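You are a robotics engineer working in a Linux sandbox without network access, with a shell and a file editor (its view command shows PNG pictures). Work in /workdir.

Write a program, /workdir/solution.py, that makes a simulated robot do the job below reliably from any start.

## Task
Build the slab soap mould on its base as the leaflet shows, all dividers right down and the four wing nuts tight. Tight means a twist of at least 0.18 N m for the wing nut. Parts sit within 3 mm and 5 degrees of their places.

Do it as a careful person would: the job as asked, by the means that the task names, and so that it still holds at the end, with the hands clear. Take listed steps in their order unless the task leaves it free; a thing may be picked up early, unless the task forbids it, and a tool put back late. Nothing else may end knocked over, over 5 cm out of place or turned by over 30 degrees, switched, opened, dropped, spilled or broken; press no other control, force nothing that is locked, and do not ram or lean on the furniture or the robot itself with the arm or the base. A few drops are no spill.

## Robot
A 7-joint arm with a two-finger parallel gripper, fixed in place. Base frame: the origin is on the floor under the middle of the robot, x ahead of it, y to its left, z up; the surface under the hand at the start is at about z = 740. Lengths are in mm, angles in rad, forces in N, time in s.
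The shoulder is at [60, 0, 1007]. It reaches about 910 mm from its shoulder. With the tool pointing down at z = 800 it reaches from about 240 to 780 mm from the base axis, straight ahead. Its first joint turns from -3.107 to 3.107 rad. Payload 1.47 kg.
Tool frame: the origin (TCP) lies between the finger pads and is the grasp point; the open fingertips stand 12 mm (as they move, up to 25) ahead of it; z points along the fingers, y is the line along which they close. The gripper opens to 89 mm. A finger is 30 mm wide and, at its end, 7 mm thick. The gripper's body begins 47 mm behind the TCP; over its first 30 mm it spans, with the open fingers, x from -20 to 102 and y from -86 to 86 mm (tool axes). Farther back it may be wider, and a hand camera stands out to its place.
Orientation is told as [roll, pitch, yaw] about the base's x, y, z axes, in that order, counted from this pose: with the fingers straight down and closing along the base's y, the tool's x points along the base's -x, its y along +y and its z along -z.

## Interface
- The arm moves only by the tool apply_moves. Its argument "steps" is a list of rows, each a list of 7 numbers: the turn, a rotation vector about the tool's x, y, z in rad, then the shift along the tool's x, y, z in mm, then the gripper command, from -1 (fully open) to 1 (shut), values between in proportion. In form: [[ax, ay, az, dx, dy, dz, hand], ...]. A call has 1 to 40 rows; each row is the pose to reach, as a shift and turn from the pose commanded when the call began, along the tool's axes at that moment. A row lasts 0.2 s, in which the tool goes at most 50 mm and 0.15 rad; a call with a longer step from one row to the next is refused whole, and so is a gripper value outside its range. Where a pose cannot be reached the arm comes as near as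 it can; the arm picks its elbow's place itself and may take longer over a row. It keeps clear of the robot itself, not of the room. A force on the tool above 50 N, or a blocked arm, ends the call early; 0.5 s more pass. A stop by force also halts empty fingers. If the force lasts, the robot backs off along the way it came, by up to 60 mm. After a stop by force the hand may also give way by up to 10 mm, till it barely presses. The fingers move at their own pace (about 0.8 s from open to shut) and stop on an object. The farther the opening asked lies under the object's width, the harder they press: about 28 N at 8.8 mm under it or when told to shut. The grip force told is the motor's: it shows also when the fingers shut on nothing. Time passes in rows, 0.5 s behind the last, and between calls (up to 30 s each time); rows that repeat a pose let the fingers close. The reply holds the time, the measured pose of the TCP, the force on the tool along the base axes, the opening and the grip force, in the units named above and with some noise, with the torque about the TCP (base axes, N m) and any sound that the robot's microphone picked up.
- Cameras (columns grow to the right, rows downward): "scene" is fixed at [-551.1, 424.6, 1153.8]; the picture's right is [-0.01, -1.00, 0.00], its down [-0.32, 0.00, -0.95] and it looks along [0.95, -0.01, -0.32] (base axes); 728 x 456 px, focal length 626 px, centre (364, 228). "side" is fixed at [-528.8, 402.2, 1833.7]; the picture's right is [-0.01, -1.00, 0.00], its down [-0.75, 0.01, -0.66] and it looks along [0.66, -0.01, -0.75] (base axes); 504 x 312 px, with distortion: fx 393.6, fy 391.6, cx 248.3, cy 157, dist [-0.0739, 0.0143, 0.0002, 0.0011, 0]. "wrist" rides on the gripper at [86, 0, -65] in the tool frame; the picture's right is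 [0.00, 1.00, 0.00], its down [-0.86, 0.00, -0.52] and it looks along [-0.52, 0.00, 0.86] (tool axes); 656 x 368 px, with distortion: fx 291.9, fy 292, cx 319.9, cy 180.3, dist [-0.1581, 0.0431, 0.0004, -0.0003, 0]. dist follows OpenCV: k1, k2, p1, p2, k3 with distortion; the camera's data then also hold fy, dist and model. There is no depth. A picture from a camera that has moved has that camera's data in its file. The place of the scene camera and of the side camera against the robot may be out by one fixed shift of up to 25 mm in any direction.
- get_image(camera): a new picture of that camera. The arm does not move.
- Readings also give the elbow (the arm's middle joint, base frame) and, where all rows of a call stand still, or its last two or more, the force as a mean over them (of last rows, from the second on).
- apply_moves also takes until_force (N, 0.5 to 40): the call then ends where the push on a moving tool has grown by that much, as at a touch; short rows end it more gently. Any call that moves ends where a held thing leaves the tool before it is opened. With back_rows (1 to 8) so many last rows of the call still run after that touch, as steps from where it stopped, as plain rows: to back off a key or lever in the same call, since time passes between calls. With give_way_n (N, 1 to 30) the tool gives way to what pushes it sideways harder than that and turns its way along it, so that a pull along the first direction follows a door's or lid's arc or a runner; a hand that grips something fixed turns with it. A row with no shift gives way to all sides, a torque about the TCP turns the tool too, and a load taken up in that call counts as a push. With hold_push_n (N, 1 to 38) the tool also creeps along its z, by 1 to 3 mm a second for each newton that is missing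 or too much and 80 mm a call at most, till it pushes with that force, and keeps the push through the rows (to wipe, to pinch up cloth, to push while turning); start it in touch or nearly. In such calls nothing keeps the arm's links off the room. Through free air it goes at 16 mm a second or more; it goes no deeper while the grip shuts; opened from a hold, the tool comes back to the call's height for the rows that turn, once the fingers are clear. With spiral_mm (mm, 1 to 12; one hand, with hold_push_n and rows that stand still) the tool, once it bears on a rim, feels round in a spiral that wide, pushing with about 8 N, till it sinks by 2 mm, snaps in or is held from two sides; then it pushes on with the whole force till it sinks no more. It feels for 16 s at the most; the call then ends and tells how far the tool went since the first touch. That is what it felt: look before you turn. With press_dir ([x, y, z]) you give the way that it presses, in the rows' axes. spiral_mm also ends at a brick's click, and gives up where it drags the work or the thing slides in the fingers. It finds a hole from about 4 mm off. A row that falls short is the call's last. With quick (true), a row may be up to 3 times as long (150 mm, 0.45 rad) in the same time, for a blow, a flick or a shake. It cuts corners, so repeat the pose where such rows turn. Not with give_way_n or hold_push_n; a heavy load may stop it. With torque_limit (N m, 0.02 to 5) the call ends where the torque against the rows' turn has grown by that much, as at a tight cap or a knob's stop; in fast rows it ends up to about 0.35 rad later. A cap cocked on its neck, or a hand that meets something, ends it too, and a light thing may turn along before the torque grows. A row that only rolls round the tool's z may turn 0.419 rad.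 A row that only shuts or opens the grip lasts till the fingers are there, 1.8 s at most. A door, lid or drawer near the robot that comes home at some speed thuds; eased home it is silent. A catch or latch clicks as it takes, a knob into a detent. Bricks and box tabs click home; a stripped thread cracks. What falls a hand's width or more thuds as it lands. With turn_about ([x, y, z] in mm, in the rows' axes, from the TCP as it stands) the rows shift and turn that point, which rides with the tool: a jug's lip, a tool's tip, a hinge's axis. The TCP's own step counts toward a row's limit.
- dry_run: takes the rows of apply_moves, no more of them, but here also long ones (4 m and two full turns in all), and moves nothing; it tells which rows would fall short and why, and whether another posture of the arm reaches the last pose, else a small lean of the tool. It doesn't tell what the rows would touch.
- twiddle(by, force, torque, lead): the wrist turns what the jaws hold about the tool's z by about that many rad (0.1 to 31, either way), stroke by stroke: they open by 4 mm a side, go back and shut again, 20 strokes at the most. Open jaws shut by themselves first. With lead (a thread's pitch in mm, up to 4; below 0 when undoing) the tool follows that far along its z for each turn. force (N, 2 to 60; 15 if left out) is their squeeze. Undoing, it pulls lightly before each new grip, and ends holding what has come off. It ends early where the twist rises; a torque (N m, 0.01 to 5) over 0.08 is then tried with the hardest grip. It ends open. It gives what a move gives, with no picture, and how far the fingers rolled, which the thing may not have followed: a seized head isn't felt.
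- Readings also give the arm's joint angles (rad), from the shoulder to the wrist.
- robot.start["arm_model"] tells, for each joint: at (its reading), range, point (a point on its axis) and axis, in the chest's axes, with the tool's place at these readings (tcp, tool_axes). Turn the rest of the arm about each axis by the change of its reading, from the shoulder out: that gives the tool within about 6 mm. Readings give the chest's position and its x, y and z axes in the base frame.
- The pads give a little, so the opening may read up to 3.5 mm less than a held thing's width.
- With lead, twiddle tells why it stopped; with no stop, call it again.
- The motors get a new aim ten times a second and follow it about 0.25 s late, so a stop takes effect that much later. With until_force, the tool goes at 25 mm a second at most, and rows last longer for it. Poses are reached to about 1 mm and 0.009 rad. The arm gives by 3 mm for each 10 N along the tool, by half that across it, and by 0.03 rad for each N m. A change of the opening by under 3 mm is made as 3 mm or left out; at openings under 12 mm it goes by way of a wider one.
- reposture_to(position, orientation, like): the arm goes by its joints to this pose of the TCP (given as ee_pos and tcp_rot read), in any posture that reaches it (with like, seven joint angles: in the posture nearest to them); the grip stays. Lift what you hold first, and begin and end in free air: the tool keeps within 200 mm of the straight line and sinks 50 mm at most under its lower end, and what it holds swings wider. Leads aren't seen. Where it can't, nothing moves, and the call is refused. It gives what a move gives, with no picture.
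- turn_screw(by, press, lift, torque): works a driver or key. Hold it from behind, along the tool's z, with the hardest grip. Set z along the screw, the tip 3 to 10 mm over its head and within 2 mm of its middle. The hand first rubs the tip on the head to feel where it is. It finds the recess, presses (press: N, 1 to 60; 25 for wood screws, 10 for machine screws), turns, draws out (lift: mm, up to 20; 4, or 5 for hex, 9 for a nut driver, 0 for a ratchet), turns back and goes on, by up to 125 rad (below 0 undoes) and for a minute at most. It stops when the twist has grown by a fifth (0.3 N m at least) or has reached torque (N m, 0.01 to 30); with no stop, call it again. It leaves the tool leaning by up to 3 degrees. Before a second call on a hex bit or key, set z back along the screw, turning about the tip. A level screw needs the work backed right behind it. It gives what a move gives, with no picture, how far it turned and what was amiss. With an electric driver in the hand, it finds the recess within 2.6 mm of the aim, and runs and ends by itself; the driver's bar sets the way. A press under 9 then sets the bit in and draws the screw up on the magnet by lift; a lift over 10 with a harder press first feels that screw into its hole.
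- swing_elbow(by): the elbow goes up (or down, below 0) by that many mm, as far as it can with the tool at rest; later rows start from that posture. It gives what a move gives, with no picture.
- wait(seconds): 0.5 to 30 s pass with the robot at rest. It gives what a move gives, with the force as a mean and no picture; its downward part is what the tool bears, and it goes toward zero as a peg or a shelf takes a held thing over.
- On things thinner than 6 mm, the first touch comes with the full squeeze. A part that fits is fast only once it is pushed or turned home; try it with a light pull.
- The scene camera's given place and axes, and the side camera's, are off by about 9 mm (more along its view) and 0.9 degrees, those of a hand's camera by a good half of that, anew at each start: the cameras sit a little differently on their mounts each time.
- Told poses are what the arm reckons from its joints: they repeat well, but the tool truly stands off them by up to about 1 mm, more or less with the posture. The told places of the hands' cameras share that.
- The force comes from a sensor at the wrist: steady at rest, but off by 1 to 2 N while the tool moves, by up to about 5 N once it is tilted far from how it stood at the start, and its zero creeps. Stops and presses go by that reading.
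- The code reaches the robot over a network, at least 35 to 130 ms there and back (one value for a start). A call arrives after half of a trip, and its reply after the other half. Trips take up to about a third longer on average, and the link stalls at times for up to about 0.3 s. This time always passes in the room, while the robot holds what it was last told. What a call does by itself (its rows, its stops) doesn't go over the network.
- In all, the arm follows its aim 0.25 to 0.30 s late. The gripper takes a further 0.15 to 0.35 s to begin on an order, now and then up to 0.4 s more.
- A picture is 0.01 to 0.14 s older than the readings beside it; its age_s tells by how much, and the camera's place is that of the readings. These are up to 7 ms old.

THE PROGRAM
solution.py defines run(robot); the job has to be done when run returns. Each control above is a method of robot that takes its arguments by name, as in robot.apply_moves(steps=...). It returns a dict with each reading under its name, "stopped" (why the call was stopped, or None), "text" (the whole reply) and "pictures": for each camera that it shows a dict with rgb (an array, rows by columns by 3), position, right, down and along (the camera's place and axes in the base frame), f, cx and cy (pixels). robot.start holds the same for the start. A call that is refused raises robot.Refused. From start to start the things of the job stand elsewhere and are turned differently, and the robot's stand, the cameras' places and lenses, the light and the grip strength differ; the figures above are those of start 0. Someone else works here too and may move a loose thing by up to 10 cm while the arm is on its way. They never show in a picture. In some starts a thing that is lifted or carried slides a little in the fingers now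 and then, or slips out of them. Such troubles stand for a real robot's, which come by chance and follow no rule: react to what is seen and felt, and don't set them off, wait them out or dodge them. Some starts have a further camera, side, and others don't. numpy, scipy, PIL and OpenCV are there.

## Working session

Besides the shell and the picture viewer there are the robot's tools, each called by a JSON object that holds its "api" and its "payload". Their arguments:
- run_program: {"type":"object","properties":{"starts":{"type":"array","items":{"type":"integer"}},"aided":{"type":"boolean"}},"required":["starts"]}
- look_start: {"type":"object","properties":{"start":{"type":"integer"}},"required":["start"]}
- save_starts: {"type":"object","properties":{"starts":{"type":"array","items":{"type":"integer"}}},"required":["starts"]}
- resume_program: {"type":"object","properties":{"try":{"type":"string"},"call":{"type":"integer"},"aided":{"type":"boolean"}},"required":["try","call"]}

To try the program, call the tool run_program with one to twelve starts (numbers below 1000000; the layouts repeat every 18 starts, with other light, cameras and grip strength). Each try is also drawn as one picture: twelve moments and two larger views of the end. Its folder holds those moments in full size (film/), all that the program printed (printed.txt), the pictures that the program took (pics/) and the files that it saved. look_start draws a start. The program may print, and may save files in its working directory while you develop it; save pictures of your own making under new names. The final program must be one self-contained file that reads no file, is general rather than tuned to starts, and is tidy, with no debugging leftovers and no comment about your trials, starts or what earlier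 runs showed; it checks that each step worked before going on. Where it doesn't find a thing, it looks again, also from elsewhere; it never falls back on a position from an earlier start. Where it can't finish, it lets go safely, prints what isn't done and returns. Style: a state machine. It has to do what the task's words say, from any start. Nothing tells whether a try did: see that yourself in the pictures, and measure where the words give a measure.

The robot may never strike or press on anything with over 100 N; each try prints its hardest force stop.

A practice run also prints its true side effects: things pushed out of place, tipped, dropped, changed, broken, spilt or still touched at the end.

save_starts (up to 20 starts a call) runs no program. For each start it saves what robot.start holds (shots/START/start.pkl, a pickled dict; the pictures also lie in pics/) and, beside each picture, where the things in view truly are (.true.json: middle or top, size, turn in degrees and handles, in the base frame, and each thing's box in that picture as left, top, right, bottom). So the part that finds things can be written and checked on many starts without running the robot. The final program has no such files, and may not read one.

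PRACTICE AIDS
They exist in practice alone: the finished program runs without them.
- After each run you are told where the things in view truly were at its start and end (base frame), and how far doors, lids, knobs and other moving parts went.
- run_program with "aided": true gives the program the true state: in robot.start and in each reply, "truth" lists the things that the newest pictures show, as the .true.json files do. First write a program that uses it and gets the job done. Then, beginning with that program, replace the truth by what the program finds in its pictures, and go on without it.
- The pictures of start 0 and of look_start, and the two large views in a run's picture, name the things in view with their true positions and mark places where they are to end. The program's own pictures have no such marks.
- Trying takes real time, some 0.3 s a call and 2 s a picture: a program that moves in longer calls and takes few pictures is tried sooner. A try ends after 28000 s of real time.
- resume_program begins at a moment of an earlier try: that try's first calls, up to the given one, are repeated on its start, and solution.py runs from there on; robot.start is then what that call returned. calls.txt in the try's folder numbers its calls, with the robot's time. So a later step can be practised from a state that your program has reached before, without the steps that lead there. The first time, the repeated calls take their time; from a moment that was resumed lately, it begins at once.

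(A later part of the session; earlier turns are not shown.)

```bash
cd /workdir; cat src/75_grasps.py src/20_kinematics.py; cat devtools.py x_a.py x_r.py x_e.py dv.py sm.py pl.py tr.py fl.sh
```

```text
# ---------------------------------------------------------------- planning grips and places

PITCHES = (0.0, 0.17, -0.17, 0.35, -0.35, 0.52, -0.52)
# Where the fingertips may take a part: places along it, and their height over its underside.
HOLDS = {SIDE: [(x, 22) for x in (0, 30, -30, 60, -60)],
         END: [(x, z) for z in (24, 34) for x in (0, 25, -25, 50, -50, 68, -68)],
         LONG: [(0, 40), (44, 24), (-44, 24)],
         CROSS: [(0, 40)],
         BAR: [(x, 2.5) for x in (0, 25, -25, 50, -50)]}
PLAY = 11.0
LIFT = 65.0
HOVER = 22.0
NUT_SPAN = NUT.size[0]
# The last joint's angle at which the hand begins to turn a nut.
FIRST_ROLL = -1.7


class Grip:
    """The tool's pose in a part's frame, and the part's width between the pads."""

    def __init__(self, tips, width):
        self.tool = tips @ FINGERS_DOWN @ pose(z=-tip_reach(width))
        self.width, self.hand = width, hand_boxes(width + PLAY)

    def pinched(self, tool):
        """The tool's pose nearest to the given one in which the pads lie flat on the part."""
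        across = self.tool[:3, 1]
        flat = np.eye(3) - np.outer(across, across)
        ahead = unit(flat @ tool[:3, 2])
        origin = self.tool[:3, 3] + flat @ (tool[:3, 3] - self.tool[:3, 3])
        return np.vstack([np.c_[np.cross(across, ahead), across, ahead, origin], [0, 0, 0, 1]])


def leaning_grips(holds, pitches=PITCHES, shifts=(0,), frame=np.eye(4)):
    """Grips for holds (x, y, z, yaw, width), the upright ones first.

    A shift brings the hold nearer to the fingertips' lower corner.
    """
    rated = []
    for hold, pitch, shift, flip in itertools.product(holds, pitches, shifts, (0, math.pi)):
        x, y, z, yaw, width = hold
        if shift * pitch >= 0:
            lowest = 2.5 + (15 - abs(shift)) * abs(math.sin(pitch))
            tips = frame @ pose(x, y, max(z, lowest), yaw + flip, pitch) @ pose(-shift)
            rated.append((abs(x) / 3 + 2 * abs(z - holds[0][2]) + 60 * abs(pitch),
                          Grip(tips, width)))
    return [grip for _, grip in sorted(rated, key=lambda pair: pair[0])]


GRIPS = {kind: leaning_grips([(x, 0, z, 0, kind.size[1]) for x, z in holds])
         for kind, holds in HOLDS.items()}
GRIPS[NUT] = leaning_grips([(0, 0, 11, 0, 4)], [0.0])


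def shifting_grips(rest):
    """Grips that only shift a nut. They may stand askew to it, as the pads turn it into line."""
    grips = []
    for skew, off in ((0.0, 8), (0.3, 5), (-0.3, 5)):
        if rest is UPRIGHT:
            holds = [(0, 0, 4, skew, 16), (0, 0, 5, QUARTER + skew, NUT_SPAN)]
            grips += leaning_grips(holds, PITCHES, (-off, off))
            grips += leaning_grips([(x, 0, 11, skew, 4) for x in (-23, 23)], PITCHES[:3])
        else:
            by_tips, by_ends = (0, -4.25, 3, QUARTER + skew, NUT_SPAN), (0, 0, 3, skew, 20)
            grips += leaning_grips([by_tips], PITCHES, (-off, off), inverse(rest))
            grips += leaning_grips([by_ends], PITCHES[:5], (0,), inverse(rest))
    return grips


def righting_grips(rest):
    """Grips on the wing tips of a fallen nut, in which it can be turned towards its foot.

    The hand leans towards the wings, and the fingers' lower corner stands beside their tips.
    """
    leans = [(0.175, 12), (0.35, 10), (0.52, 8)][:1 if rest is TIPPED else 3]
    corners = [pose(0, -4.25 - beside, 2.2, QUARTER, -lean) for lean, beside in leans]
    return [Grip(inverse(rest) @ corner @ pose(15), NUT_SPAN) for corner in corners]


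# Let go like this, a nut falls on its foot.
NEARLY_UPRIGHT = pose(z=6, roll=0.384)
HANDLES = leaning_grips([(0, 0, 32, 0, SIDE.size[1])], [0.0])
TAB_PRESSES = leaning_grips([(0, 0, CROSS.size[2], QUARTER, 0)], PITCHES[:3])


class Transfer:
    """How a part gets to a goal: the grip, and the arm's postures over both ends."""

    def __init__(self, part, grip, over_part, goal, over_goal, seat=None, flip=None):
        self.part, self.grip, self.over_part = part, grip, over_part
        self.goal, self.over_goal, self.seat, self.flip = goal, over_goal, seat, flip
        self.origin, self.hold = part.frame, grip.tool


class Planner:
    """Finds grips and places that the arm can reach without touching anything."""

    def __init__(self, scene, part, sunk):
        self.scene, self.part = scene, part
        self.obstacles = scene.obstacles(part, sunk)

    def run_from(self, frame, grip, height):
        """The posture at the top of a clear upright run of the part from the pose, or None."""
        tool = frame @ grip.tool
        if reach_to(tool @ pose(z=-247)) > 715 or grip.hand.at(tool).gaps(self.obstacles).min() < 1:
            return None
        run = np.array([lifted(tool, rise) for rise in np.linspace(0, height, 4)])
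        joints = best_posture(run, grip.hand, self.obstacles, 1.0)
        return None if joints is None else joints[-1]

    def takings(self, grips):
        """Those of the grips that can take the part where it is, each with its posture."""
        for grip in grips:
            if grip not in self.part.spurned:
                over_part = self.run_from(self.part.frame, grip, LIFT)
                if over_part is not None:
                    yield grip, over_part

    def seatings(self, grip):
        """(goal, posture, seat, flip) for the free seats that the grip allows."""
        scene, kind = self.scene, self.part.kind
        for seat in scene.free_seats(kind):
            target = scene.target(kind, seat)
            if kind is NUT:
                first = bearing_of(target[:3, 3]) - FIRST_ROLL - heading(target @ grip.tool)
                turns = [first] if self.can_screw(target @ pose(yaw=first) @ grip.tool) else []
            else:
                turns = [0.0] if kind in (SIDE, END) else [0.0, math.pi]
            for flip in (pose(yaw=turn) for turn in turns):
                over_goal = self.run_from(target @ flip, grip, scene.entry(kind) + HOVER)
                if over_goal is not None:
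                    yield target @ flip, over_goal, seat, flip

    def can_screw(self, tool):
        sweep = np.array([tool @ pose(yaw=roll) for roll in np.arange(-0.5, 4.1, 0.3)])
        hand = hand_boxes(NUT_SPAN + PLAY)
        return reach_to(tool) < 685 and best_posture(sweep, hand, self.obstacles, 3.0) is not None

    def free_places(self, rest):
        """Poses on the free bench for the part, resting as given, the handiest first."""
        spots = [self.scene.bench @ pose(x, y)
                 for x in np.arange(-900, -90, 45.0) for y in np.arange(60, 400, 45.0)]
        spots.sort(key=lambda spot: abs(reach_to(spot) - 430) + apart(spot, self.part.frame) / 4)
        for spot, yaw in itertools.product(spots, np.arange(12) * math.pi / 6):
            goal = spot @ pose(yaw=yaw) @ rest
            if self.scene.is_free(self.part.kind.solid.at(goal), [self.part], 30):
                yield goal

    def direct(self):
        """The transfer of the part to a seat in one grip, or None."""
        if self.part.kind is NUT and rest_of(self.part) is not UPRIGHT:
            return None
        for grip, over_part in self.takings(GRIPS[self.part.kind]):
            for seating in self.seatings(grip):
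                return Transfer(self.part, grip, over_part, *seating)
        return None

    def seating_grip(self):
        """The best grip in which the part could be seated, or None."""
        return next((grip for grip in GRIPS[self.part.kind] if any(self.seatings(grip))), None)

    def aside(self, grips, rest, next_grip, next_rest=None):
        """The transfer of the part to a free place where the next grip can take it, or None."""
        for grip, over_part in itertools.islice(self.takings(grips), 2):
            for goal in itertools.islice(self.free_places(rest), 400):
                over_goal = self.run_from(goal, grip, LIFT - HOVER)
                later = goal if next_rest is None else goal @ inverse(rest) @ next_rest
                if over_goal is not None and self.run_from(later, next_grip, LIFT) is not None:
                    return Transfer(self.part, grip, over_part, goal, over_goal)
        return None

    def indirect(self):
        """The transfer that brings the part nearer to a state in which it can be seated."""
        part = self.part
        wanted = self.seating_grip()
        if wanted is None or part.kind in (LONG, CROSS):
            return None
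        if part.kind is not NUT:
            return self.aside(GRIPS[part.kind], np.eye(4), wanted)
        rest = rest_of(part)
        if rest is UPRIGHT:
            return self.aside(shifting_grips(rest), rest, wanted)
        on_side = righting_grips(LYING)
        if rest is TIPPED:
            turned = self.aside(righting_grips(rest), lifted(LYING, 4), on_side[0], LYING)
        else:
            turned = self.aside(on_side, NEARLY_UPRIGHT, wanted, UPRIGHT)
        return turned or self.aside(shifting_grips(rest), rest, righting_grips(rest)[0])


def plan_transfer(scene, parts):
    """The best transfer for one of the parts, or None."""
    for way, sunk, part in itertools.product((Planner.direct, Planner.indirect), (0, 65), parts):
        transfer = way(Planner(scene, part, sunk))
        if transfer:
            return transfer
    return None


def plan_slide(scene, parts):
    """The transfer of the near side board that slides the mould to where a part can be seated."""
    sides = sorted(scene.guides(END), key=lambda side: reach_to(side.frame))
    if not sides:
        return None
    handle, home = sides[0], scene.base.frame
    planner = Planner(scene, handle, 0)

    def worth(slide):
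        carry_along(scene.mould, slide @ home)
        planners = [Planner(scene, part, 0) for part in parts]
        if parts[0].kind is NUT:
            count = len(list(planners[0].seatings(GRIPS[NUT][0])))
        else:
            count = any(planner.direct() for planner in planners)
        carry_along(scene.mould, home)
        return count

    best, most = None, worth(np.eye(4))
    enough = len(scene.free_seats(NUT)) if parts[0].kind is NUT else 1
    for sign in (-1, 1):
        slides = (pose(*(sign * step * handle.frame[:3, 1])) for step in range(10, 160, 10))
        free = list(itertools.takewhile(
            lambda slide: scene.is_free(solids(scene.mould).at(slide), scene.mould, 8), slides))
        for slide, further in zip(free, free[1:] + free[-1:]):
            if most < enough and (count := worth(slide)) > most:
                best, most = further, count
    taking = next(planner.takings(HANDLES), None)
    if best is None or taking is None:
        return None
    return Transfer(handle, *taking, best @ handle.frame, None)


# ---------------------------------------------------------------- the arm's build

FINGERS_DOWN = pose(pitch=math.pi)
CAMERA_IN_TOOL = np.array([[0, -0.8562, -0.5166, 86.3], [1, 0, 0, 0],
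                           [0, -0.5166, 0.8562, -65.4], [0, 0, 0, 1.0]])
WIDEST = 88.8
JOINT_STEPS = np.array([[60, 0, 1007], [0, 0, 0], [0, 0, 293], [52.5, 0, 0],
                        [-77.5, 0, 342.5], [0, 0, 0], [-76, 0, 97]], float)
TOOL_ON_FLANGE = pose(z=149.8, yaw=math.pi)
SHOULDER = JOINT_STEPS[0]
LOWEST = np.array([-3.054, -2.024, -3.054, -0.052, -3.054, -1.658, -3.054])
HIGHEST = np.array([3.054, 2.059, 3.054, 3.159, 3.054, 3.106, 3.054])
SWINGS = (0.0, -0.35, 0.35, -0.8, 0.8)
# Balls that cover the links: link, middle in that link's frame, radius.
LINK_BALLS = [(2, (0, 0, -140), 70), (2, (10, 0, -60), 70), (3, (0, 0, 0), 92),
              (3, (-60, 0, 70), 70), (4, (0, 0, -200), 55), (4, (0, 0, -140), 55),
              (4, (0, 0, -75), 64), (5, (0, 0, 0), 72), (6, (0, 0, -95), 56),
              (6, (0, 0, -45), 50), (6, (0, 0, 5), 46)]


def links(joints):
    """Poses of the seven links and of the tool for each row of joint angles."""
    joints = np.atleast_2d(joints)
    out = np.empty((len(joints), 8, 4, 4))
    frame = np.eye(4)
    for k in range(7):
        step = np.tile(np.eye(4), (len(joints), 1, 1))
        a, b = (2, 0) if k % 2 else (0, 1)
        step[:, a, a] = step[:, b, b] = np.cos(joints[:, k])
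        step[:, b, a] = np.sin(joints[:, k])
        step[:, a, b] = -step[:, b, a]
        step[:, :3, 3] = JOINT_STEPS[k]
        out[:, k] = frame = frame @ step
    out[:, 7] = frame @ TOOL_ON_FLANGE
    return out


def solve_joints(tools, joints, rounds=25):
    """Joint angles for the tool poses, keeping the third joint; and which rows got there."""
    joints = np.array(joints, float)
    for _ in range(rounds):
        chain = links(joints)
        miss = np.c_[(tools[:, :3, 3] - chain[:, 7, :3, 3]) / 300,
                     spin_of(tools[:, :3, :3] @ chain[:, 7, :3, :3].transpose(0, 2, 1))]
        axes = np.stack([chain[:, k, :3, 1 if k % 2 else 2] for k in range(7)], 1)
        arms = (chain[:, 7:, :3, 3] - chain[:, :7, :3, 3]) / 300
        slopes = np.concatenate([np.cross(axes, arms), axes], 2)
        slopes[:, 2] = 0
        normal = slopes @ slopes.transpose(0, 2, 1) + 1e-4 * np.eye(7)
        change = np.linalg.solve(normal, slopes @ miss[..., None])[..., 0]
        joints += change / np.maximum(1, abs(change).max(1, keepdims=True) / 0.4)
        joints[:, 3] = np.maximum(joints[:, 3], 0.5)
    joints[:, 4::2] = wrap(joints[:, 4::2])
    inside = (joints > LOWEST + 0.12) & (joints < HIGHEST - 0.12)
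    return joints, inside.all(1) & (np.linalg.norm(miss, axis=1) < 1e-3) & (joints[:, 3] > 0.6)


def postures(tools, swing):
    """Elbow-up joint angles for the tool poses with the third joint at swing."""
    tools = np.reshape(tools, (-1, 4, 4))
    wrist = tools[:, :3, 3] - 247 * tools[:, :3, 2] - SHOULDER
    bearing = np.arctan2(wrist[:, 1], wrist[:, 0])
    seed = np.tile([0, 0.3, 0, 1.6, 0, 1.2, 0.0], (len(tools), 1))
    seed[:, 2] = swing
    seed[:, 0] = bearing - 0.7 * seed[:, 2]
    seed[:, 6] = bearing - np.arctan2(tools[:, 1, 1], tools[:, 0, 1]) - math.pi / 2
    return solve_joints(tools, seed)


def tip_reach(opening):
    """How far the fingertips stand ahead of the TCP."""
    return math.sqrt(55 ** 2 - (35.5 - (WIDEST - opening) / 2) ** 2) - 30.0


def finger_boxes(opening):
    tip, half = tip_reach(opening), opening / 2
    spans = []
    for side in (-1, 1):
        spans += [(-15, 15, side * half, side * (half + 6.5), tip - 11, tip),
                  (-15, 15, side * half, side * (half + 12.5), tip - 45, tip - 11),
                  (-15, 15, side * half, side * (half + 28), tip - 65, tip - 45)]
    return Boxes.spanning(*spans)


def hand_boxes(opening):
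    wide = 50 + 36 * opening / WIDEST
    body = Boxes.spanning((-20, 20, -wide, wide, -90, -40), (-36, 36, -50, 50, -140, -50),
                          (-54, -36, -25, 25, -120, -78), (68, 110, -22, 22, -102, -58),
                          (30, 80, -12, 12, -135, -85))
    return Boxes.joined([finger_boxes(opening), body])


def clearance(joints, hand, obstacles):
    """Least gap between the arm, with the given boxes on its tool, and the obstacles."""
    chain = links(joints)
    count = len(chain)
    balls = np.stack([chain[:, link] @ pose(*middle) for link, middle, _ in LINK_BALLS], 1)
    radii = np.tile([ball[2] for ball in LINK_BALLS], count)
    arm = Boxes(balls, np.zeros((len(radii), 3)), radii)
    return np.minimum(arm.gaps(obstacles).reshape(count, -1).min(1),
                      hand.at(chain[:, 7]).gaps(obstacles).reshape(count, -1).min(1))


# ================= dev only
import pickle, time, os, json, sys
np.set_printoptions(precision=2, suppress=True, linewidth=190)
KINDS={'mould base':BASE,'side board':SIDE,'end board':END,'long divider':LONG,'cross divider':CROSS,'clamp bar':BAR,'wing nut':NUT}
def parts_of(T):
    return [Part(KINDS[t['name']],pose(*t['centre'][:2],t['foot_top_z'][0],np.radians(t['yaw']+90*(t['name']=='clamp bar')))) for t in T if t['name'] in KINDS]
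class Spy:
    def __init__(s,robot,verbose=True):
        s.r=robot; s.start=robot.start; s.Refused=robot.Refused; s.n=0; s.verbose=verbose; s.last=robot.start; s.t0=time.time()
    def __getattr__(s,name):
        f=getattr(s.r,name)
        def call(**k):
            s.n+=1; t=time.time()
            try: r=f(**k)
            except s.Refused as e:
                print(f'#{s.n} {name} REFUSED {e}',np.round(k.get('position',0)),np.round(k.get('like',0),2),'from',s.last['joint angles']); raise
            if 'truth' in r: s.truth=r['truth']
            if name!='get_image': s.last=r
            if s.verbose and name not in('get_image','wait','dry_run'):
                o={a:b for a,b in k.items() if a not in('steps','position','orientation','like')}
                x=[l for l in r['text'].split('\n') if not any(l.startswith(a) for a in ('time_s','ee_pos','tcp_rot','ft_force','torque','grip_','joint angles','elbow','chest','mean force'))]
                print(f"#{s.n} {name[:6]} n={len(k.get('steps',[]))} {o or ''} t={r['time_s']:.0f} ({time.time()-t:.1f}) p={r['ee_pos']} r={r['tcp_rot']} F={r['ft_force']} M={r['torque']} w={r['grip_width']} {r['grip_force']} q={np.round(r['joint angles'],2)}",' '.join(x)[:300])
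            return r
        return call
def fmt(f): return f'({f[0,3]:.2f},{f[1,3]:.2f},{f[2,3]:.2f} | {1000*spin_of(f).round(4)})'

def rel(a,b):
    d=inverse(a)@b; return f'[{d[0,3]:.2f} {d[1,3]:.2f} {d[2,3]:.2f} | '+' '.join(f'{1000*v:.0f}' for v in spin_of(d))+']'
_fit=fit; LOUD=[False]
def fit(parts,views,others,spread):
    f=parts[0].frame; r=_fit(parts,views,others,spread)
    if LOUD[0] and (LOUD[0]==2 or not (spread is PLAY_SPREAD)): print(f'   fit {parts[0].kind.name}x{len(parts)} {r:.2f} {rel(f,parts[0].frame)}')
    return r
_ov=Patch.overlap
def ov(s,n):
    r=_ov(s,n)
    if LOUD[0]: print(f'   nut {"ULT"[[r is rest_of(n) for r in RESTS].index(True)]} {place(n.frame,[0,0,10])[:2]} {np.degrees(heading(n.frame)):.0f} {r:.2f}')
    return r
Patch.overlap=ov
class Pk(pickle.Pickler):
    def persistent_id(s,o):
        if isinstance(o,Kind): return o.name
        if isinstance(o,Spy): return 'robot'
class Up(pickle.Unpickler):
    def persistent_load(s,i): return s.robot if i=='robot' else {k.name:k for k in KINDS.values()}[i]
    def find_class(s,m,n): return globals()[n] if n in globals() and not m.startswith('numpy') else super().find_class(m,n)
def save_job(job,state):
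    d={'job':job,'state':state.__name__,'n':job.robot.n}
    import sys,types
    m=sys.modules.setdefault(Job.__module__,types.ModuleType(Job.__module__))
    for k,v in globals().items():
        if isinstance(v,type) and v.__module__==Job.__module__: setattr(m,k,v)
    Pk(open(f'job{job.robot.n:04d}_{state.__name__}.pkl','wb')).dump(d)
def load_job(robot,f):
    u=Up(open(f,'rb')); u.robot=robot; d=u.load(); robot.n=d['n']; return d['job'],getattr(d['job'],d['state'])
def nuts(robot): 
    T=robot.r.get_image(camera='scene').get('truth',[]) ; robot.n+=1
    return [(t['centre'],t['yaw'],t['tilt']) for t in T if t['name']=='wing nut']
def keep(v,name): pickle.dump(v.__dict__|{'lens':None,'hand':None},open(name+'.pkl','wb')); cv2.imwrite(name+'.png',v.rgb[...,::-1])

def drive(job,state,until=None,save=('choose','align','recover','carry')):
    robot=job.robot
    while state:
        T=job.transfer
        print('==',robot.n,state.__name__,T.part.kind.name if T else '',f"t={robot.last['time_s']:.0f} real={time.time()-robot.t0:.0f}",flush=True)
        if state.__name__=='recover': print('TRUTH',[(t['name'],t['centre'],t['yaw'],t['tilt']) for t in robot.r.get_image(camera='scene').get('truth',[])]); robot.n+=1
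        if state.__name__ in save: save_job(job,state)
        if until and until(job,state): break
        LOUD[0]=state.__name__ not in('orient','survey'); robot.verbose=robot.loud=='all' or state.__name__ in robot.loud
        name=state.__name__; held=job.held
        if name=='align': f0=job.arm.tool@inverse(T.hold)
        state=job.step(state)
        if name=='align' and held:
            c=place(f0,[0,0,held.kind.size[2]/2]); ts=[t for t in getattr(robot,'truth',[]) if t['name']==held.kind.name]
            if ts:
                t=min(ts,key=lambda t:np.linalg.norm(t['centre']-c)); tilt=np.degrees(np.arccos(min(f0[2,2],1)))
                d=(t['centre']-c)@f0[:3,:3]
                print('   HELD',held.kind.name,'true-model',d.round(1),'tilt',t['tilt'],round(tilt,1),'SLID' if np.linalg.norm(d)>2.6 or abs(t['tilt']-tilt)>1.4 else '')
    return state
Spy.loud=()

import contextlib,traceback
@contextlib.contextmanager
def logged():
    with open('log.txt','w',buffering=1) as f, contextlib.redirect_stdout(f):
        try: yield
        except Exception: traceback.print_exc(file=f)
def run(robot):
    with logged():
        robot=Spy(robot,False); robot.loud='all'; job=Job(robot)
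        drive(job,job.orient,lambda j,s:j.setbacks>=4)
def resumed(robot):
    import glob
    run=open('/workdir/resume.txt').read().split()
    t=robot.start['time_s']; best=None
    for r in run:
        calls={int(l.split()[0]):float(l.split()[1]) for l in open(f'/workdir/runs/{r}/calls.txt') if l[0].isdigit()}
        for f in glob.glob(f'/workdir/runs/{r}/job*.pkl'):
            d=abs(calls.get(int(os.path.basename(f)[3:7]),1e9)-t)
            if best is None or d<best[0]: best=(d,f)
    print('resume',best)
    return load_job(robot,best[1])
def resumed(robot):
    import glob
    run=open('/workdir/resume.txt').read().split()
    t=robot.start['time_s']; best=None
    for r in run:
        calls={int(l.split()[0]):float(l.split()[1]) for l in open(f'/workdir/runs/{r}/calls.txt') if l[0].isdigit()}
        for f in glob.glob(f'/workdir/runs/{r}/job*.pkl'):
            d=abs(calls.get(int(os.path.basename(f)[3:7]),1e9)-t)
            if best is None or d<best[0]: best=(d,f)
    print('resume',best)
    return load_job(robot,best[1])
def run(robot):
    with logged():
        robot=Spy(robot,False); robot.loud='all'
        job,state=resumed(robot)
        for p in job.scene.loose: p.sighted=False
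        drive(job,state,lambda j,s:j.setbacks>=4 or s.__name__=='align')
import sys,json,glob,os,re
exec(open('/workdir/lib.py').read()); exec(open('/workdir/devtools.py').read())
class R: n=0
def pic_of(run,call):
    """first wrist picture taken after the call"""
    calls=[int(l.split()[0]) for l in open(f'/workdir/runs/{run}/calls.txt') if 'get_image' in l]
    pics=sorted(f for f in glob.glob(f'/workdir/runs/{run}/pics/*.png') if not os.path.basename(f).startswith('000')); pics.sort(key=lambda f:int(os.path.basename(f).split('_')[0]))
    assert len(calls)==len(pics),(len(calls),len(pics))
    return next(p for c,p in zip(calls,pics) if c>call and 'wrist' in p)
def view_file(f,lens,opening=WIDEST):
    j=json.load(open(f[:-4]+'.json')); j['rgb']=cv2.imread(f)[...,::-1].copy(); v=View(j,lens); return View(j,lens,v.told@inverse(CAMERA_IN_TOOL),opening)
def at(run,call,state='*'):
    job,_=load_job(R(),sorted(glob.glob(f'/workdir/runs/{run}/job{call:04d}_{state}.pkl'))[0])
    v=view_file(pic_of(run,call),job.arm.lens,max(job.arm.width,0))
    t=job.arm.tool; rel_=inverse(t)@v.told
    if job.held: job.held.frame=job.arm.tool@inverse(job.transfer.hold)
    v.tool=t; v.hand=finger_boxes(max(job.arm.width,0)).at(t).grown(2.5)
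    return job,v
def overlay(v,parts,k=2,box=None,gain=1):
    im=cv2.resize(np.ascontiguousarray(v.rgb[...,::-1]),None,fx=k,fy=k,interpolation=cv2.INTER_CUBIC); im=np.uint8(np.clip(im*float(gain),0,255))
    for p in parts:
        P=place(p.frame,p.kind.points); ok=~Boxes.joined([solids(parts,p),v.hand]).hide(v.eye,P)
        for x,y in v.project(P)[ok]: cv2.circle(im,(int(((x+.5)*k-.5)*16),int(((y+.5)*k-.5)*16)),14,(0,0,255),-1,cv2.LINE_AA,4)
    if box: im=im[box[1]*k:box[3]*k,box[0]*k:box[2]*k]
    return im
def show(ims,cols=2):
    ims=list(ims)
    while len(ims)%cols: ims.append(ims[0]*0)
    cv2.imwrite('/workdir/v/m.jpg',np.vstack([np.hstack(ims[i:i+cols]) for i in range(0,len(ims),cols)]),[cv2.IMWRITE_JPEG_QUALITY,92])
"""summary of runs: python3 sm.py 024"""
import sys,re,glob
for f in sorted(glob.glob(f'/workdir/runs/{sys.argv[1]}*/log.txt')):
    L=open(f).read().split('\n'); S=[l for l in L if l.startswith('==')]
    ex=[]
    for l in L:
        if l.startswith('== '): cur=' '.join(l.split()[1:5])
        if l.startswith(('Setback','Not done','The mould is','Traceback')) or 'Error' in l or 'REFUSED' in l: ex.append(f'[{cur}] '+l[:110])
        elif 'SLID' in l: ex.append(f'[{cur}] '+l.strip())
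        elif 'spiral_mm' in l: ex.append(f'[{cur}] spiral')
        elif re.search('heard|sound|thud|crack|left the tool|above 50|blocked|falls? short',l): ex.append(f'[{cur}] '+re.sub(r".*\]","",l)[:110])
    tr=[]
    for l in L:
        if l.startswith('== '): on=l.split()[2]=='enter'; tr+=[0] if on else []
        elif l.startswith('#') and on and 'until_force' not in l: tr[-1]+=1
    n=lambda k:sum(l.split()[2]==k for l in S)
    print(f.split('/')[-2],S[-1][3:] if S else '',{k:n(k) for k in('survey','slide','set_down','align','tighten')},'trials',tr); [print('    ',e) for e in ex[:14]]
"""python3 pl.py RUN_startS [from to] [-v]"""
import sys,re,glob
f=f'/workdir/runs/{sys.argv[1]}/log.txt' if '_' in sys.argv[1] else sorted(glob.glob(f'/workdir/runs/{sys.argv[1]}*/log.txt'))[0]
a,b=(int(sys.argv[2]),int(sys.argv[3])) if len(sys.argv)>3 else (0,9999); n=0
for l in open(f):
    m=re.match(r'(?:#|== )(\d+)',l)
    if m: n=int(m.group(1))
    if not a<=n<=b: continue
    if '-v' not in sys.argv and (l.startswith('TRUTH') or re.match(r'#\d+ repost n',l) and 'stopped' not in l): continue
    l=re.sub(r" joints allow a turn about the tool's z of: \[.*?\]",'',l.rstrip()); l=re.sub(r' q=\[.*?\]',r'',l); l=l.replace('apply_ ','').replace(', ',',').replace('the commanded pose is now the measured one','')
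    l=re.sub(r"the force on the tool changed by as much as was asked; the commanded pose now lies on the row's line,as far along as the tool got",'F',l); l=re.sub(r' t=\d+ \(.*?\)| real=\d+','',l); l=re.sub(r"'press_dir': \[.*?\]",'',l)
    if '-r' not in sys.argv: l=re.sub(r' r=\[.*?\]','',l)
    if l: print(l[:400 if '-v' not in sys.argv else 1500])
"""truth changes at each recover: python3 tr.py RUN_startS"""
import sys,re
for run in sys.argv[1:]:
  L=open(f'/workdir/runs/{run}/log.txt').read().split('\n'); print(run)
  for i,l in enumerate(L):
    if l.startswith('TRUTH'):
        j=max(k for k in range(i) if L[k].startswith('Setback')); kind=next((k for k in('side board','end board','long divider','cross divider','clamp bar','wing nut') if k in L[i-1]),'')
        c=max(k for k in range(j) if L[k].startswith('#'))
        print('  ',L[i-1].split()[1],L[j][11:70],re.search(r'p=\[.*?\]',L[c]).group(0),'|',kind,[(tuple(int(x) for x in t[1]),int(t[2]),t[3]) for t in eval(l[6:]) if t[0]==kind])
python3 pl.py $1 ${2:-0} ${3:-9999} | grep -E "fit|^(before|after|Setback)|== .*(align|release|survey|approach)|spiral" | sed -E 's/   fit //; s/-?0\.00/0/g; s/ (board|divider)?x1//; s/ t=[0-9]+//; s/.*spiral_mm.*/SPIRAL/' | cut -c1-110 | awk '/^== .* approach/{print ""} {printf "%s; ", $0}' | sed -E 's/== [0-9]+ (align|release) [a-z ]*/\U\1/g' | cut -c1-600
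```

```bash
cd /workdir; python3 sm.py 033; python3 pl.py 033_start6 740 860 | cut -c1-230
```

```text
033_start10 919 finish wing nut t=1593 real=1071 {'survey': 1, 'slide': 1, 'set_down': 1, 'align': 18, 'tighten': 4} trials [6, 5, 1, 1, 1, 1, 1, 1, 1, 1, 14, 14, 7, 3]
     [472 choose clamp bar] Setback in choose: no clamp bar is to be seen
     [638 align wing nut] HELD wing nut true-model [-212.   164.6  -37.9] tilt 0 0.3 SLID
     [640 start_thread wing nut] spiral
     [736 start_thread wing nut] spiral
     [845 start_thread wing nut] spiral
     [919 finish wing nut] The mould is built.
033_start3 773 finish wing nut t=1483 real=1060 {'survey': 0, 'slide': 0, 'set_down': 3, 'align': 18, 'tighten': 4} trials [1, 1, 1, 2, 1, 2, 1, 1, 1, 1, 1, 1, 5, 1]
     [128 align end board] HELD end board true-model [-0.8 -0.8 -2.9] tilt 0 0.2 SLID
     [154 align long divider] HELD long divider true-model [ 2.6 -0.1 -0. ] tilt 0 0.1 SLID
     [254 insert cross divider] spiral
     [254 insert cross divider] spiral
     [260 align cross divider] HELD cross divider true-model [ 0.3 -0.5 -4.9] tilt 0 0.5 SLID
     [266 insert cross divider] spiral
     [266 insert cross divider] spiral
     [272 align cross divider] HELD cross divider true-model [ 1.  -0.1 -4.5] tilt 0 0.6 SLID
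     [356 align clamp bar] HELD clamp bar true-model [-0.3  0.3 -4.3] tilt 0 0.2 SLID
     [387 start_thread wing nut] spiral
     [467 start_thread wing nut] spiral
     [594 start_thread wing nut] spiral
     [697 align wing nut] HELD wing nut true-model [  25.9 -178.7  -37.5] tilt 0 0.2 SLID
     [699 start_thread wing nut] spiral
033_start5 373 recover cross divider t=616 real=479 {'survey': 3, 'slide': 0, 'set_down': 1, 'align': 9, 'tighten': 0} trials [1, 1, 1, 1, 1, 3, 1]
     [222 carry cross divider]  stopped: the held thing left the tool; the commanded pose is now the measured one
     [222 carry cross divider] Setback in carry: the arm was stopped on its way (the held thing left the tool; the commanded pose is now the 
     [265 grasp cross divider]  stopped in row 6: the held thing left the tool; the commanded pose is now the measured one
     [265 grasp cross divider] Setback in grasp: the cross divider has left the fingers
     [317 align cross divider] Setback in align: the cross divider has shifted too far in the fingers
     [317 align cross divider] HELD cross divider true-model [ 0.3  6.4 -0.6] tilt 23 1.9 SLID
     [371 align cross divider] Setback in align: the cross divider has shifted too far in the fingers
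     [371 align cross divider] HELD cross divider true-model [ 0.1  5.3 -0.7] tilt 17 1.8 SLID
033_start6 1133 recover wing nut t=2025 real=1369 {'survey': 7, 'slide': 3, 'set_down': 2, 'align': 16, 'tighten': 3} trials [1, 3, 5, 1, 1, 5, 1, 4, 1, 4, 1, 2]
     [90 grasp side board]  stopped in row 5: the held thing left the tool; the commanded pose is now the measured one
     [90 grasp side board] Setback in grasp: the side board has left the fingers
     [169 carry end board]  heard: thud stopped: the held thing left the tool; the commanded pose is now the measured one
     [169 carry end board] Setback in carry: the arm was stopped on its way (the held thing left the tool; the commanded pose is now the 
     [325 align cross divider] HELD cross divider true-model [-0.1  0.6 -5. ] tilt 0 0.1 SLID
     [348 align cross divider] HELD cross divider true-model [-1.4  0.9 -6.6] tilt 0 0.2 SLID
     [375 grasp cross divider]  stopped in row 6: the held thing left the tool; the commanded pose is now the measured one
     [375 grasp cross divider] Setback in grasp: the cross divider has left the fingers
     [428 align cross divider] HELD cross divider true-model [-2.5  0.7  0.1] tilt 0 0.1 SLID
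     [485 align clamp bar] HELD clamp bar true-model [ 0.6  0.1 -4.1] tilt 0 0.1 SLID
     [749 align wing nut] HELD wing nut true-model [   3.5 -179.   -36.4] tilt 0 0.0 SLID
     [751 start_thread wing nut] spiral
     [814 run_down wing nut]  heard: thud
     [854 run_down wing nut] Setback in run_down: the wing nut does not come down
033_start7 1184 finish wing nut t=2197 real=1488 {'survey': 6, 'slide': 1, 'set_down': 8, 'align': 19, 'tighten': 4} trials [7, 1, 1, 1, 1, 4, 1, 1, 1, 1, 1, 1, 1, 2, 5]
     [62 align side board] HELD side board true-model [ 0.7 -0.4 -6.5] tilt 0 0.1 SLID
     [164 approach long divider] Setback in approach: the long divider is not where it was
     [205 approach long divider] Setback in approach: the long divider is not where it was
     [265 grasp long divider]  stopped in row 5: the held thing left the tool; the commanded pose is now the measured one
     [265 grasp long divider] Setback in grasp: the long divider has left the fingers
     [317 align long divider] HELD long divider true-model [ 0.6 -0.6 -3.5] tilt 0 0.2 SLID
     [334 insert long divider] spiral
     [334 insert long divider] spiral
     [340 align long divider] HELD long divider true-model [ 5.  -0.3  0.8] tilt 14 0.6 SLID
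     [346 insert long divider] spiral
     [346 insert long divider] spiral
     [352 align long divider] HELD long divider true-model [5.1 0.1 3.5] tilt 14 0.6 SLID
     [358 insert long divider] spiral
     [358 insert long divider] spiral
033_start8 877 finish wing nut t=1621 real=1111 {'survey': 4, 'slide': 2, 'set_down': 2, 'align': 16, 'tighten': 4} trials [1, 1, 1, 1, 1, 1, 1, 1, 1, 1, 1, 1]
     [238 grasp cross divider]  stopped in row 6: the held thing left the tool; the commanded pose is now the measured one
     [238 grasp cross divider] Setback in grasp: the cross divider has left the fingers
     [312 align cross divider] HELD cross divider true-model [-2.3  0.8 -7.2] tilt 1 0.3 SLID
     [347 choose clamp bar] Setback in choose: no clamp bar is to be seen
     [367 choose clamp bar] Setback in choose: no clamp bar is to be seen
     [403 choose clamp bar] Setback in choose: no clamp bar is to be seen
     [800 align wing nut] HELD wing nut true-model [-102.1 -147.5  -38.4] tilt 0 0.2 SLID
     [802 start_thread wing nut] spiral
     [877 finish wing nut] The mould is built.
   nut U [625.86 156.56] 31 0.48
== 743 grasp wing nut t=1296
#744 n=2  p=[626.0,156.7,814.1] F=[0.0,-0.3,0.4] M=[0.03,-0.01,0.0] w=14.3 0.1
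#745 n=8 {'until_force': 5} p=[625.9,157.0,776.1] F=[0.2,-0.6,0.4] M=[0.07,0.01,0.0] w=14.3 0.0
#746 n=2  p=[626.1,156.9,777.0] F=[1.4,-0.9,3.0] M=[-0.01,-0.02,-0.01] w=9.2 23.8
#747 n=6  p=[625.4,157.2,841.5] F=[-0.2,-0.3,0.1] M=[0.04,-0.04,0.0] w=9.2 23.2
== 747 carry wing nut t=1304
== 749 align wing nut t=1311
   fit basex15 0.61 [-0.48 0.14 0.00 | -0 -0 3]
   fit basex15 0.84 [-0.00 0.00 0.00 | -0 -0 -0]
   HELD wing nut true-model [   3.5 -179.   -36.4] tilt 0 0.0 SLID
== 751 start_thread wing nut t=1312
#752 n=4 {'until_force': 4} p=[569.5,421.5,884.5] F=[0.2,-0.3,0.5] M=[0.04,0.02,0.0] w=9.2 24.0
#753 n=12 {'until_force': 3} p=[570.1,421.6,879.7] F=[0.2,0.0,0.8] M=[-0.02,-0.02,-0.01] w=9.2 23.8 stopped in row 7: F
#754 n=2 {'hold_push_n': 5,'spiral_mm': 4,} p=[575.4,413.7,872.2] F=[2.1,-0.8,3.8] M=[0.06,-0.05,-0.02] w=8.9 24.2 the tool went since the first touch: [5.2,-8.1,-7.4]
#755 n=16 {'hold_push_n': 4} p=[570.4,412.8,867.1] F=[-8.2,-7.5,6.3] M=[-0.11,0.24,0.08] w=9.2 24.1
#756 n=8 {'until_force': 4} p=[570.4,412.5,867.2] F=[-0.2,-1.1,0.8] M=[0.01,0.03,0.0] w=9.2 24.2 stopped in row 8: F
#757 n=2  p=[570.3,412.5,867.4] F=[0.3,-0.1,0.2] M=[0.01,0.04,0.0] w=50.0 0.1
#758 n=1  p=[570.2,412.2,871.5] F=[0.1,-0.1,0.5] M=[0.01,0.0,-0.01] w=50.0 0.1
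== 758 run_down wing nut t=1343
#759 n=2  p=[570.2,412.3,871.7] F=[0.1,-0.1,0.4] M=[0.0,0.01,0.0] w=50.0 0.0
#760 n=8  p=[571.1,412.5,871.9] F=[0.1,0.0,0.4] M=[-0.03,0.0,0.0] w=50.0 0.1
#761 n=2  p=[571.0,412.6,872.0] F=[0.3,0.0,0.2] M=[-0.02,0.04,-0.01] w=12.7 0.2
#762 n=11 {'torque_limit': 0.12} p=[571.1,412.6,871.4] F=[0.3,-0.2,0.5] M=[0.01,0.03,0.0] w=12.7 0.1
== 762 run_down wing nut t=1351
#763 n=2  p=[570.9,412.9,871.4] F=[0.2,0.0,0.5] M=[-0.01,0.02,0.0] w=50.0 0.0
#764 n=8  p=[570.6,412.1,871.7] F=[0.2,0.1,0.4] M=[-0.02,0.02,-0.01] w=50.0 0.0
#765 n=2  p=[570.6,412.1,871.5] F=[0.4,0.0,0.4] M=[-0.02,0.04,0.0] w=12.7 0.2
#766 n=11 {'torque_limit': 0.12} p=[571.2,411.8,870.4] F=[0.0,-0.3,0.0] M=[0.01,-0.01,-0.01] w=12.7 0.2
== 766 run_down wing nut t=1359
#767 n=2  p=[571.3,412.4,871.0] F=[0.0,-0.1,0.4] M=[0.01,-0.01,-0.01] w=50.0 0.1
#768 n=8  p=[571.3,411.9,871.1] F=[0.1,-0.3,0.0] M=[0.02,0.02,-0.01] w=50.0 0.1
#769 n=2  p=[571.2,412.1,871.1] F=[0.3,-0.2,0.4] M=[0.03,0.05,-0.01] w=12.7 0.0
#770 n=11 {'torque_limit': 0.12} p=[571.4,411.9,870.1] F=[-0.2,0.0,0.6] M=[-0.02,-0.04,0.0] w=12.7 0.0
== 770 run_down wing nut t=1368
#771 n=2  p=[571.2,412.4,870.1] F=[0.2,-0.2,0.6] M=[0.02,0.01,0.0] w=50.0 0.0
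#772 n=8  p=[570.5,412.8,870.0] F=[0.1,0.2,0.5] M=[-0.03,-0.02,0.0] w=50.0 0.0
#773 n=2  p=[570.7,412.5,870.0] F=[0.1,-0.1,0.4] M=[0.01,0.0,-0.01] w=12.7 0.0
#774 n=11 {'torque_limit': 0.12} p=[570.8,412.7,869.6] F=[-0.1,0.2,0.5] M=[-0.02,-0.03,-0.01] w=12.7 0.1
== 774 run_down wing nut t=1376
#775 n=2  p=[571.1,412.7,869.7] F=[0.1,0.2,0.5] M=[-0.03,0.0,0.0] w=50.0 0.1
#776 n=8  p=[571.4,411.9,869.9] F=[0.5,-0.6,0.0] M=[0.06,0.06,0.0] w=50.0 0.0
#777 n=2  p=[570.5,412.8,869.5] F=[0.0,-0.2,0.2] M=[0.03,-0.02,0.0] w=12.7 0.1
#778 n=11 {'torque_limit': 0.12} p=[570.7,412.0,869.3] F=[0.3,-0.4,0.7] M=[0.03,0.03,0.01] w=12.7 0.3
== 778 run_down wing nut t=1385
#779 n=2  p=[571.0,412.4,869.4] F=[0.4,0.0,0.5] M=[-0.01,0.04,-0.01] w=50.0 0.1
#780 n=8  p=[570.3,412.8,868.8] F=[0.0,-0.1,-0.1] M=[0.0,0.01,-0.01] w=50.0 0.1
#781 n=2  p=[570.7,412.6,869.2] F=[-0.1,-0.1,0.5] M=[0.01,-0.03,0.0] w=12.7 0.2
#782 n=11 {'torque_limit': 0.12} p=[570.9,412.9,868.9] F=[-0.2,-0.7,0.5] M=[0.1,-0.04,-0.02] w=12.7 0.1
== 782 run_down wing nut t=1393
#783 n=2  p=[570.9,412.6,868.8] F=[0.2,0.1,0.5] M=[-0.02,0.02,0.0] w=50.0 0.1
#784 n=8  p=[570.7,412.8,868.9] F=[-0.2,-0.2,0.4] M=[0.02,-0.03,0.0] w=50.0 0.1
#785 n=2  p=[570.8,412.7,869.0] F=[0.2,-0.3,0.4] M=[0.03,0.02,0.0] w=12.7 0.0
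#786 n=11 {'torque_limit': 0.12} p=[570.9,413.0,868.4] F=[0.2,0.1,0.5] M=[-0.02,0.03,0.0] w=12.7 0.0
== 786 run_down wing nut t=1401
#787 n=2  p=[570.9,412.9,868.4] F=[0.3,-0.1,0.3] M=[0.01,0.02,0.0] w=50.0 0.0
#788 n=8  p=[570.5,412.4,868.0] F=[0.1,-0.2,0.3] M=[0.02,0.0,-0.01] w=50.0 0.0
#789 n=2  p=[570.4,412.1,867.8] F=[0.4,0.0,0.4] M=[-0.01,0.04,-0.01] w=12.7 0.0
#790 n=11 {'torque_limit': 0.12} p=[570.7,412.5,867.3] F=[-0.1,0.0,0.7] M=[0.0,-0.01,0.0] w=12.7 0.0
== 790 run_down wing nut t=1409
#791 n=2  p=[570.7,412.5,867.3] F=[0.1,0.0,0.2] M=[-0.01,0.02,-0.01] w=50.0 0.0
#792 n=8  p=[571.1,412.8,867.7] F=[0.4,0.0,0.5] M=[-0.01,0.04,0.0] w=50.0 0.0
#793 n=2  p=[571.0,412.8,867.6] F=[0.4,-0.1,0.2] M=[-0.01,0.04,0.0] w=12.7 0.0
#794 n=11 {'torque_limit': 0.12} p=[570.8,412.5,867.3] F=[-0.3,0.2,2.5] M=[0.06,0.01,0.0] w=12.7 0.0
== 794 run_down wing nut t=1418
#795 n=2  p=[570.9,412.5,866.4] F=[0.2,-0.2,0.6] M=[0.03,0.01,0.0] w=50.0 0.1
#796 n=8  p=[570.7,412.0,866.8] F=[0.0,-0.6,0.4] M=[0.07,0.0,0.0] w=50.0 0.0
#797 n=2  p=[570.8,412.4,867.2] F=[-0.1,-0.2,2.7] M=[0.02,0.01,0.0] w=12.7 0.0
#798 n=11 {'torque_limit': 0.12} p=[570.6,412.8,867.2] F=[-1.0,0.8,4.5] M=[0.16,0.12,0.02] w=12.7 0.1
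== 798 run_down wing nut t=1427
#799 n=2  p=[570.3,412.5,865.3] F=[0.0,-0.1,0.4] M=[0.0,0.0,0.0] w=50.0 0.0
#800 n=8  p=[569.9,412.6,865.5] F=[-0.1,0.0,0.3] M=[-0.02,-0.02,-0.01] w=50.0 0.0
#801 n=2  p=[571.2,412.6,867.4] F=[0.7,0.7,3.3] M=[0.04,-0.05,-0.02] w=13.2 0.4
#802 n=11 {'torque_limit': 0.12} p=[570.7,412.7,867.3] F=[-0.8,0.9,6.0] M=[0.11,0.01,0.0] w=12.7 0.0
== 802 run_down wing nut t=1436
#803 n=2  p=[570.7,412.2,867.4] F=[0.0,-0.4,0.5] M=[0.05,0.0,-0.01] w=50.0 0.1
#804 n=8  p=[570.5,412.2,864.2] F=[0.1,-0.2,0.5] M=[0.03,0.01,-0.01] w=50.0 0.1
#805 n=2  p=[571.3,412.9,867.2] F=[0.3,-0.5,4.2] M=[0.03,0.06,0.0] w=12.7 0.1
#806 n=11 {'torque_limit': 0.12} p=[570.8,412.9,867.2] F=[-0.7,1.6,5.0] M=[0.07,-0.03,0.01] w=12.7 0.5
== 806 run_down wing nut t=1446
#807 n=2  p=[571.2,412.7,867.2] F=[0.4,0.0,0.5] M=[0.0,0.05,-0.01] w=50.0 0.1
#808 n=8  p=[570.4,412.3,864.0] F=[-0.2,-0.2,0.5] M=[0.03,-0.02,0.0] w=50.0 0.0
#809 n=2  p=[572.0,413.4,866.7] F=[2.7,2.1,2.0] M=[0.11,-0.07,-0.03] w=13.5 1.6
#810 n=11 {'torque_limit': 0.12} p=[570.4,414.6,867.1] F=[-0.8,2.1,6.1] M=[0.12,0.0,0.0] w=13.2 0.2
== 810 run_down wing nut t=1456
#811 n=2  p=[570.6,414.3,867.1] F=[0.0,-0.1,0.3] M=[0.02,-0.01,0.0] w=50.0 0.0
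#812 n=8  p=[570.0,412.7,863.7] F=[0.2,-0.2,0.0] M=[0.03,0.02,-0.01] w=50.0 0.0
#813 n=2  p=[571.8,413.9,864.6] F=[4.0,3.4,-0.3] M=[0.15,-0.07,-0.03] w=14.3 2.7
#814 n=11 {'torque_limit': 0.12} p=[571.5,413.9,865.7] F=[1.9,3.7,4.7] M=[0.19,-0.07,-0.02] w=14.0 2.1
== 814 run_down wing nut t=1467
#815 n=2  p=[571.8,414.0,865.7] F=[0.0,-0.2,0.6] M=[0.02,0.0,0.0] w=50.5 0.0
#816 n=8  p=[570.6,411.9,863.3] F=[0.2,-0.4,0.3] M=[0.05,0.01,-0.01] w=50.5 0.1
#817 n=2  p=[571.4,413.9,866.0] F=[1.2,1.9,3.3] M=[0.09,-0.04,-0.02] w=13.5 1.3
#818 n=11 {'torque_limit': 0.12} p=[571.3,414.1,865.6] F=[1.4,3.5,4.5] M=[0.18,-0.09,-0.02] w=14.0 1.5 heard: thud
== 818 run_down wing nut t=1476
#819 n=2  p=[572.1,414.1,864.7] F=[-0.3,-0.2,0.5] M=[0.03,-0.04,0.0] w=49.7 0.0
#820 n=8  p=[570.9,411.9,862.6] F=[0.1,0.0,0.5] M=[0.0,0.02,-0.01] w=49.7 0.1
#821 n=2  p=[572.0,413.1,862.9] F=[2.4,2.0,0.3] M=[0.05,-0.07,-0.02] w=13.2 2.0
#822 n=11 {'torque_limit': 0.12} p=[570.9,414.0,862.9] F=[1.5,3.0,0.4] M=[0.09,-0.03,-0.02] w=13.2 1.7
== 822 run_down wing nut t=1486
#823 n=2  p=[571.0,412.0,861.4] F=[0.1,-0.4,0.5] M=[0.05,0.02,0.0] w=50.5 0.0
#824 n=8  p=[571.3,412.2,861.8] F=[-0.5,-0.3,0.4] M=[0.04,-0.1,0.0] w=50.5 0.0
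#825 n=2  p=[571.7,412.5,861.7] F=[1.8,1.5,0.3] M=[0.08,-0.08,-0.02] w=13.5 1.3
#826 n=11 {'torque_limit': 0.12} p=[571.2,412.9,861.8] F=[0.8,1.9,0.6] M=[0.04,-0.06,-0.01] w=13.5 0.8
== 826 run_down wing nut t=1494
#827 n=2  p=[570.9,411.9,861.0] F=[0.0,-0.2,0.4] M=[0.01,0.0,-0.01] w=49.7 0.1
#828 n=8  p=[570.4,412.9,861.1] F=[0.1,0.1,0.7] M=[-0.03,0.02,0.0] w=49.7 0.0
#829 n=2  p=[571.5,413.2,861.2] F=[2.2,1.7,-0.3] M=[0.06,-0.03,-0.03] w=13.2 1.2
#830 n=11 {'torque_limit': 0.12} p=[571.7,412.8,861.0] F=[0.9,1.7,1.1] M=[0.07,-0.05,-0.01] w=13.2 0.6
== 830 run_down wing nut t=1503
#831 n=2  p=[570.7,412.0,860.2] F=[0.0,-0.2,0.5] M=[0.02,-0.01,0.0] w=50.0 0.0
#832 n=8  p=[570.5,412.3,860.7] F=[0.0,-0.1,0.5] M=[0.01,-0.02,-0.01] w=50.0 0.0
#833 n=2  p=[571.0,412.7,860.8] F=[2.4,1.8,-0.2] M=[0.04,-0.01,-0.02] w=13.5 1.5
#834 n=11 {'torque_limit': 0.12} p=[571.0,412.6,860.6] F=[1.0,1.9,0.8] M=[0.04,0.0,-0.02] w=13.5 1.0
== 834 run_down wing nut t=1511
#835 n=2  p=[570.1,412.1,860.1] F=[0.1,0.2,0.6] M=[-0.05,0.0,0.0] w=49.7 0.1
#836 n=8  p=[570.4,412.4,860.1] F=[-0.1,-0.2,0.1] M=[0.01,-0.05,-0.02] w=49.7 0.1
#837 n=2  p=[571.5,412.9,860.4] F=[1.9,1.3,0.3] M=[0.09,-0.05,-0.02] w=13.2 1.5
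#838 n=11 {'torque_limit': 0.12} p=[571.8,412.4,859.5] F=[1.4,1.9,0.9] M=[0.03,-0.01,-0.01] w=12.7 0.5
== 838 run_down wing nut t=1519
#839 n=2  p=[570.2,412.2,859.0] F=[0.0,0.1,0.6] M=[-0.02,-0.01,-0.01] w=50.0 0.1
#840 n=8  p=[570.3,412.5,859.1] F=[-0.1,0.2,0.5] M=[-0.04,-0.02,-0.01] w=50.0 0.0
#841 n=2  p=[571.1,412.4,859.1] F=[1.6,1.5,0.6] M=[0.05,-0.04,-0.02] w=13.5 1.3
#842 n=11 {'torque_limit': 0.12} p=[571.2,412.5,858.8] F=[0.4,0.8,0.9] M=[-0.03,-0.01,0.0] w=13.2 0.7
== 842 run_down wing nut t=1528
#843 n=2  p=[570.8,412.0,858.8] F=[-0.3,-0.2,0.4] M=[0.02,-0.06,-0.01] w=50.5 0.0
#844 n=8  p=[570.6,412.2,859.0] F=[0.0,-0.2,0.5] M=[0.01,-0.01,-0.01] w=50.5 0.1
#845 n=2  p=[570.9,412.5,859.1] F=[1.5,1.3,0.2] M=[0.04,-0.03,-0.01] w=14.0 0.9
#846 n=11 {'torque_limit': 0.12} p=[571.1,411.9,858.4] F=[1.7,0.9,0.2] M=[0.0,-0.05,-0.02] w=14.0 0.8
== 846 run_down wing nut t=1536
#847 n=2  p=[570.6,411.9,857.9] F=[0.1,-0.3,0.4] M=[0.03,0.0,0.0] w=50.0 0.1
#848 n=8  p=[570.5,412.4,858.0] F=[-0.3,0.0,0.3] M=[-0.01,-0.04,0.0] w=50.0 0.0
#849 n=2  p=[571.0,412.6,858.2] F=[1.7,1.6,0.4] M=[0.05,-0.07,-0.01] w=13.2 0.7
#850 n=11 {'torque_limit': 0.12} p=[571.4,412.1,858.4] F=[0.6,1.9,0.3] M=[0.06,-0.06,-0.01] w=13.2 1.0
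== 850 run_down wing nut t=1545
#851 n=2  p=[570.6,412.2,857.3] F=[0.1,0.1,0.8] M=[-0.02,0.0,-0.01] w=50.5 0.0
#852 n=8  p=[571.0,412.3,857.6] F=[-0.2,0.1,0.7] M=[-0.02,-0.02,-0.02] w=50.5 0.1
#853 n=2  p=[571.1,412.4,857.3] F=[0.5,0.7,0.3] M=[0.0,-0.03,-0.02] w=13.5 0.1
#854 n=11 {'torque_limit': 0.12} p=[571.2,411.9,856.9] F=[1.5,0.8,0.8] M=[0.01,-0.04,-0.02] w=13.5 0.7
== 854 run_down wing nut t=1553
Setback in run_down: the wing nut does not come down
== 854 recover wing nut t=1553
#856 n=2  p=[570.8,412.3,857.1] F=[-0.1,0.0,0.7] M=[0.0,-0.03,-0.01] w=24.8 0.0
#857 n=9 {'until_force': 15} p=[570.7,412.0,939.9] F=[-0.1,0.1,0.1] M=[-0.02,-0.02,0.0] w=24.8 0.0
== 857 survey wing nut t=1558
#858 n=2  p=[570.7,412.0,939.7] F=[-0.1,0.0,0.2] M=[-0.01,-0.02,-0.01] w=88.8 0.0
```

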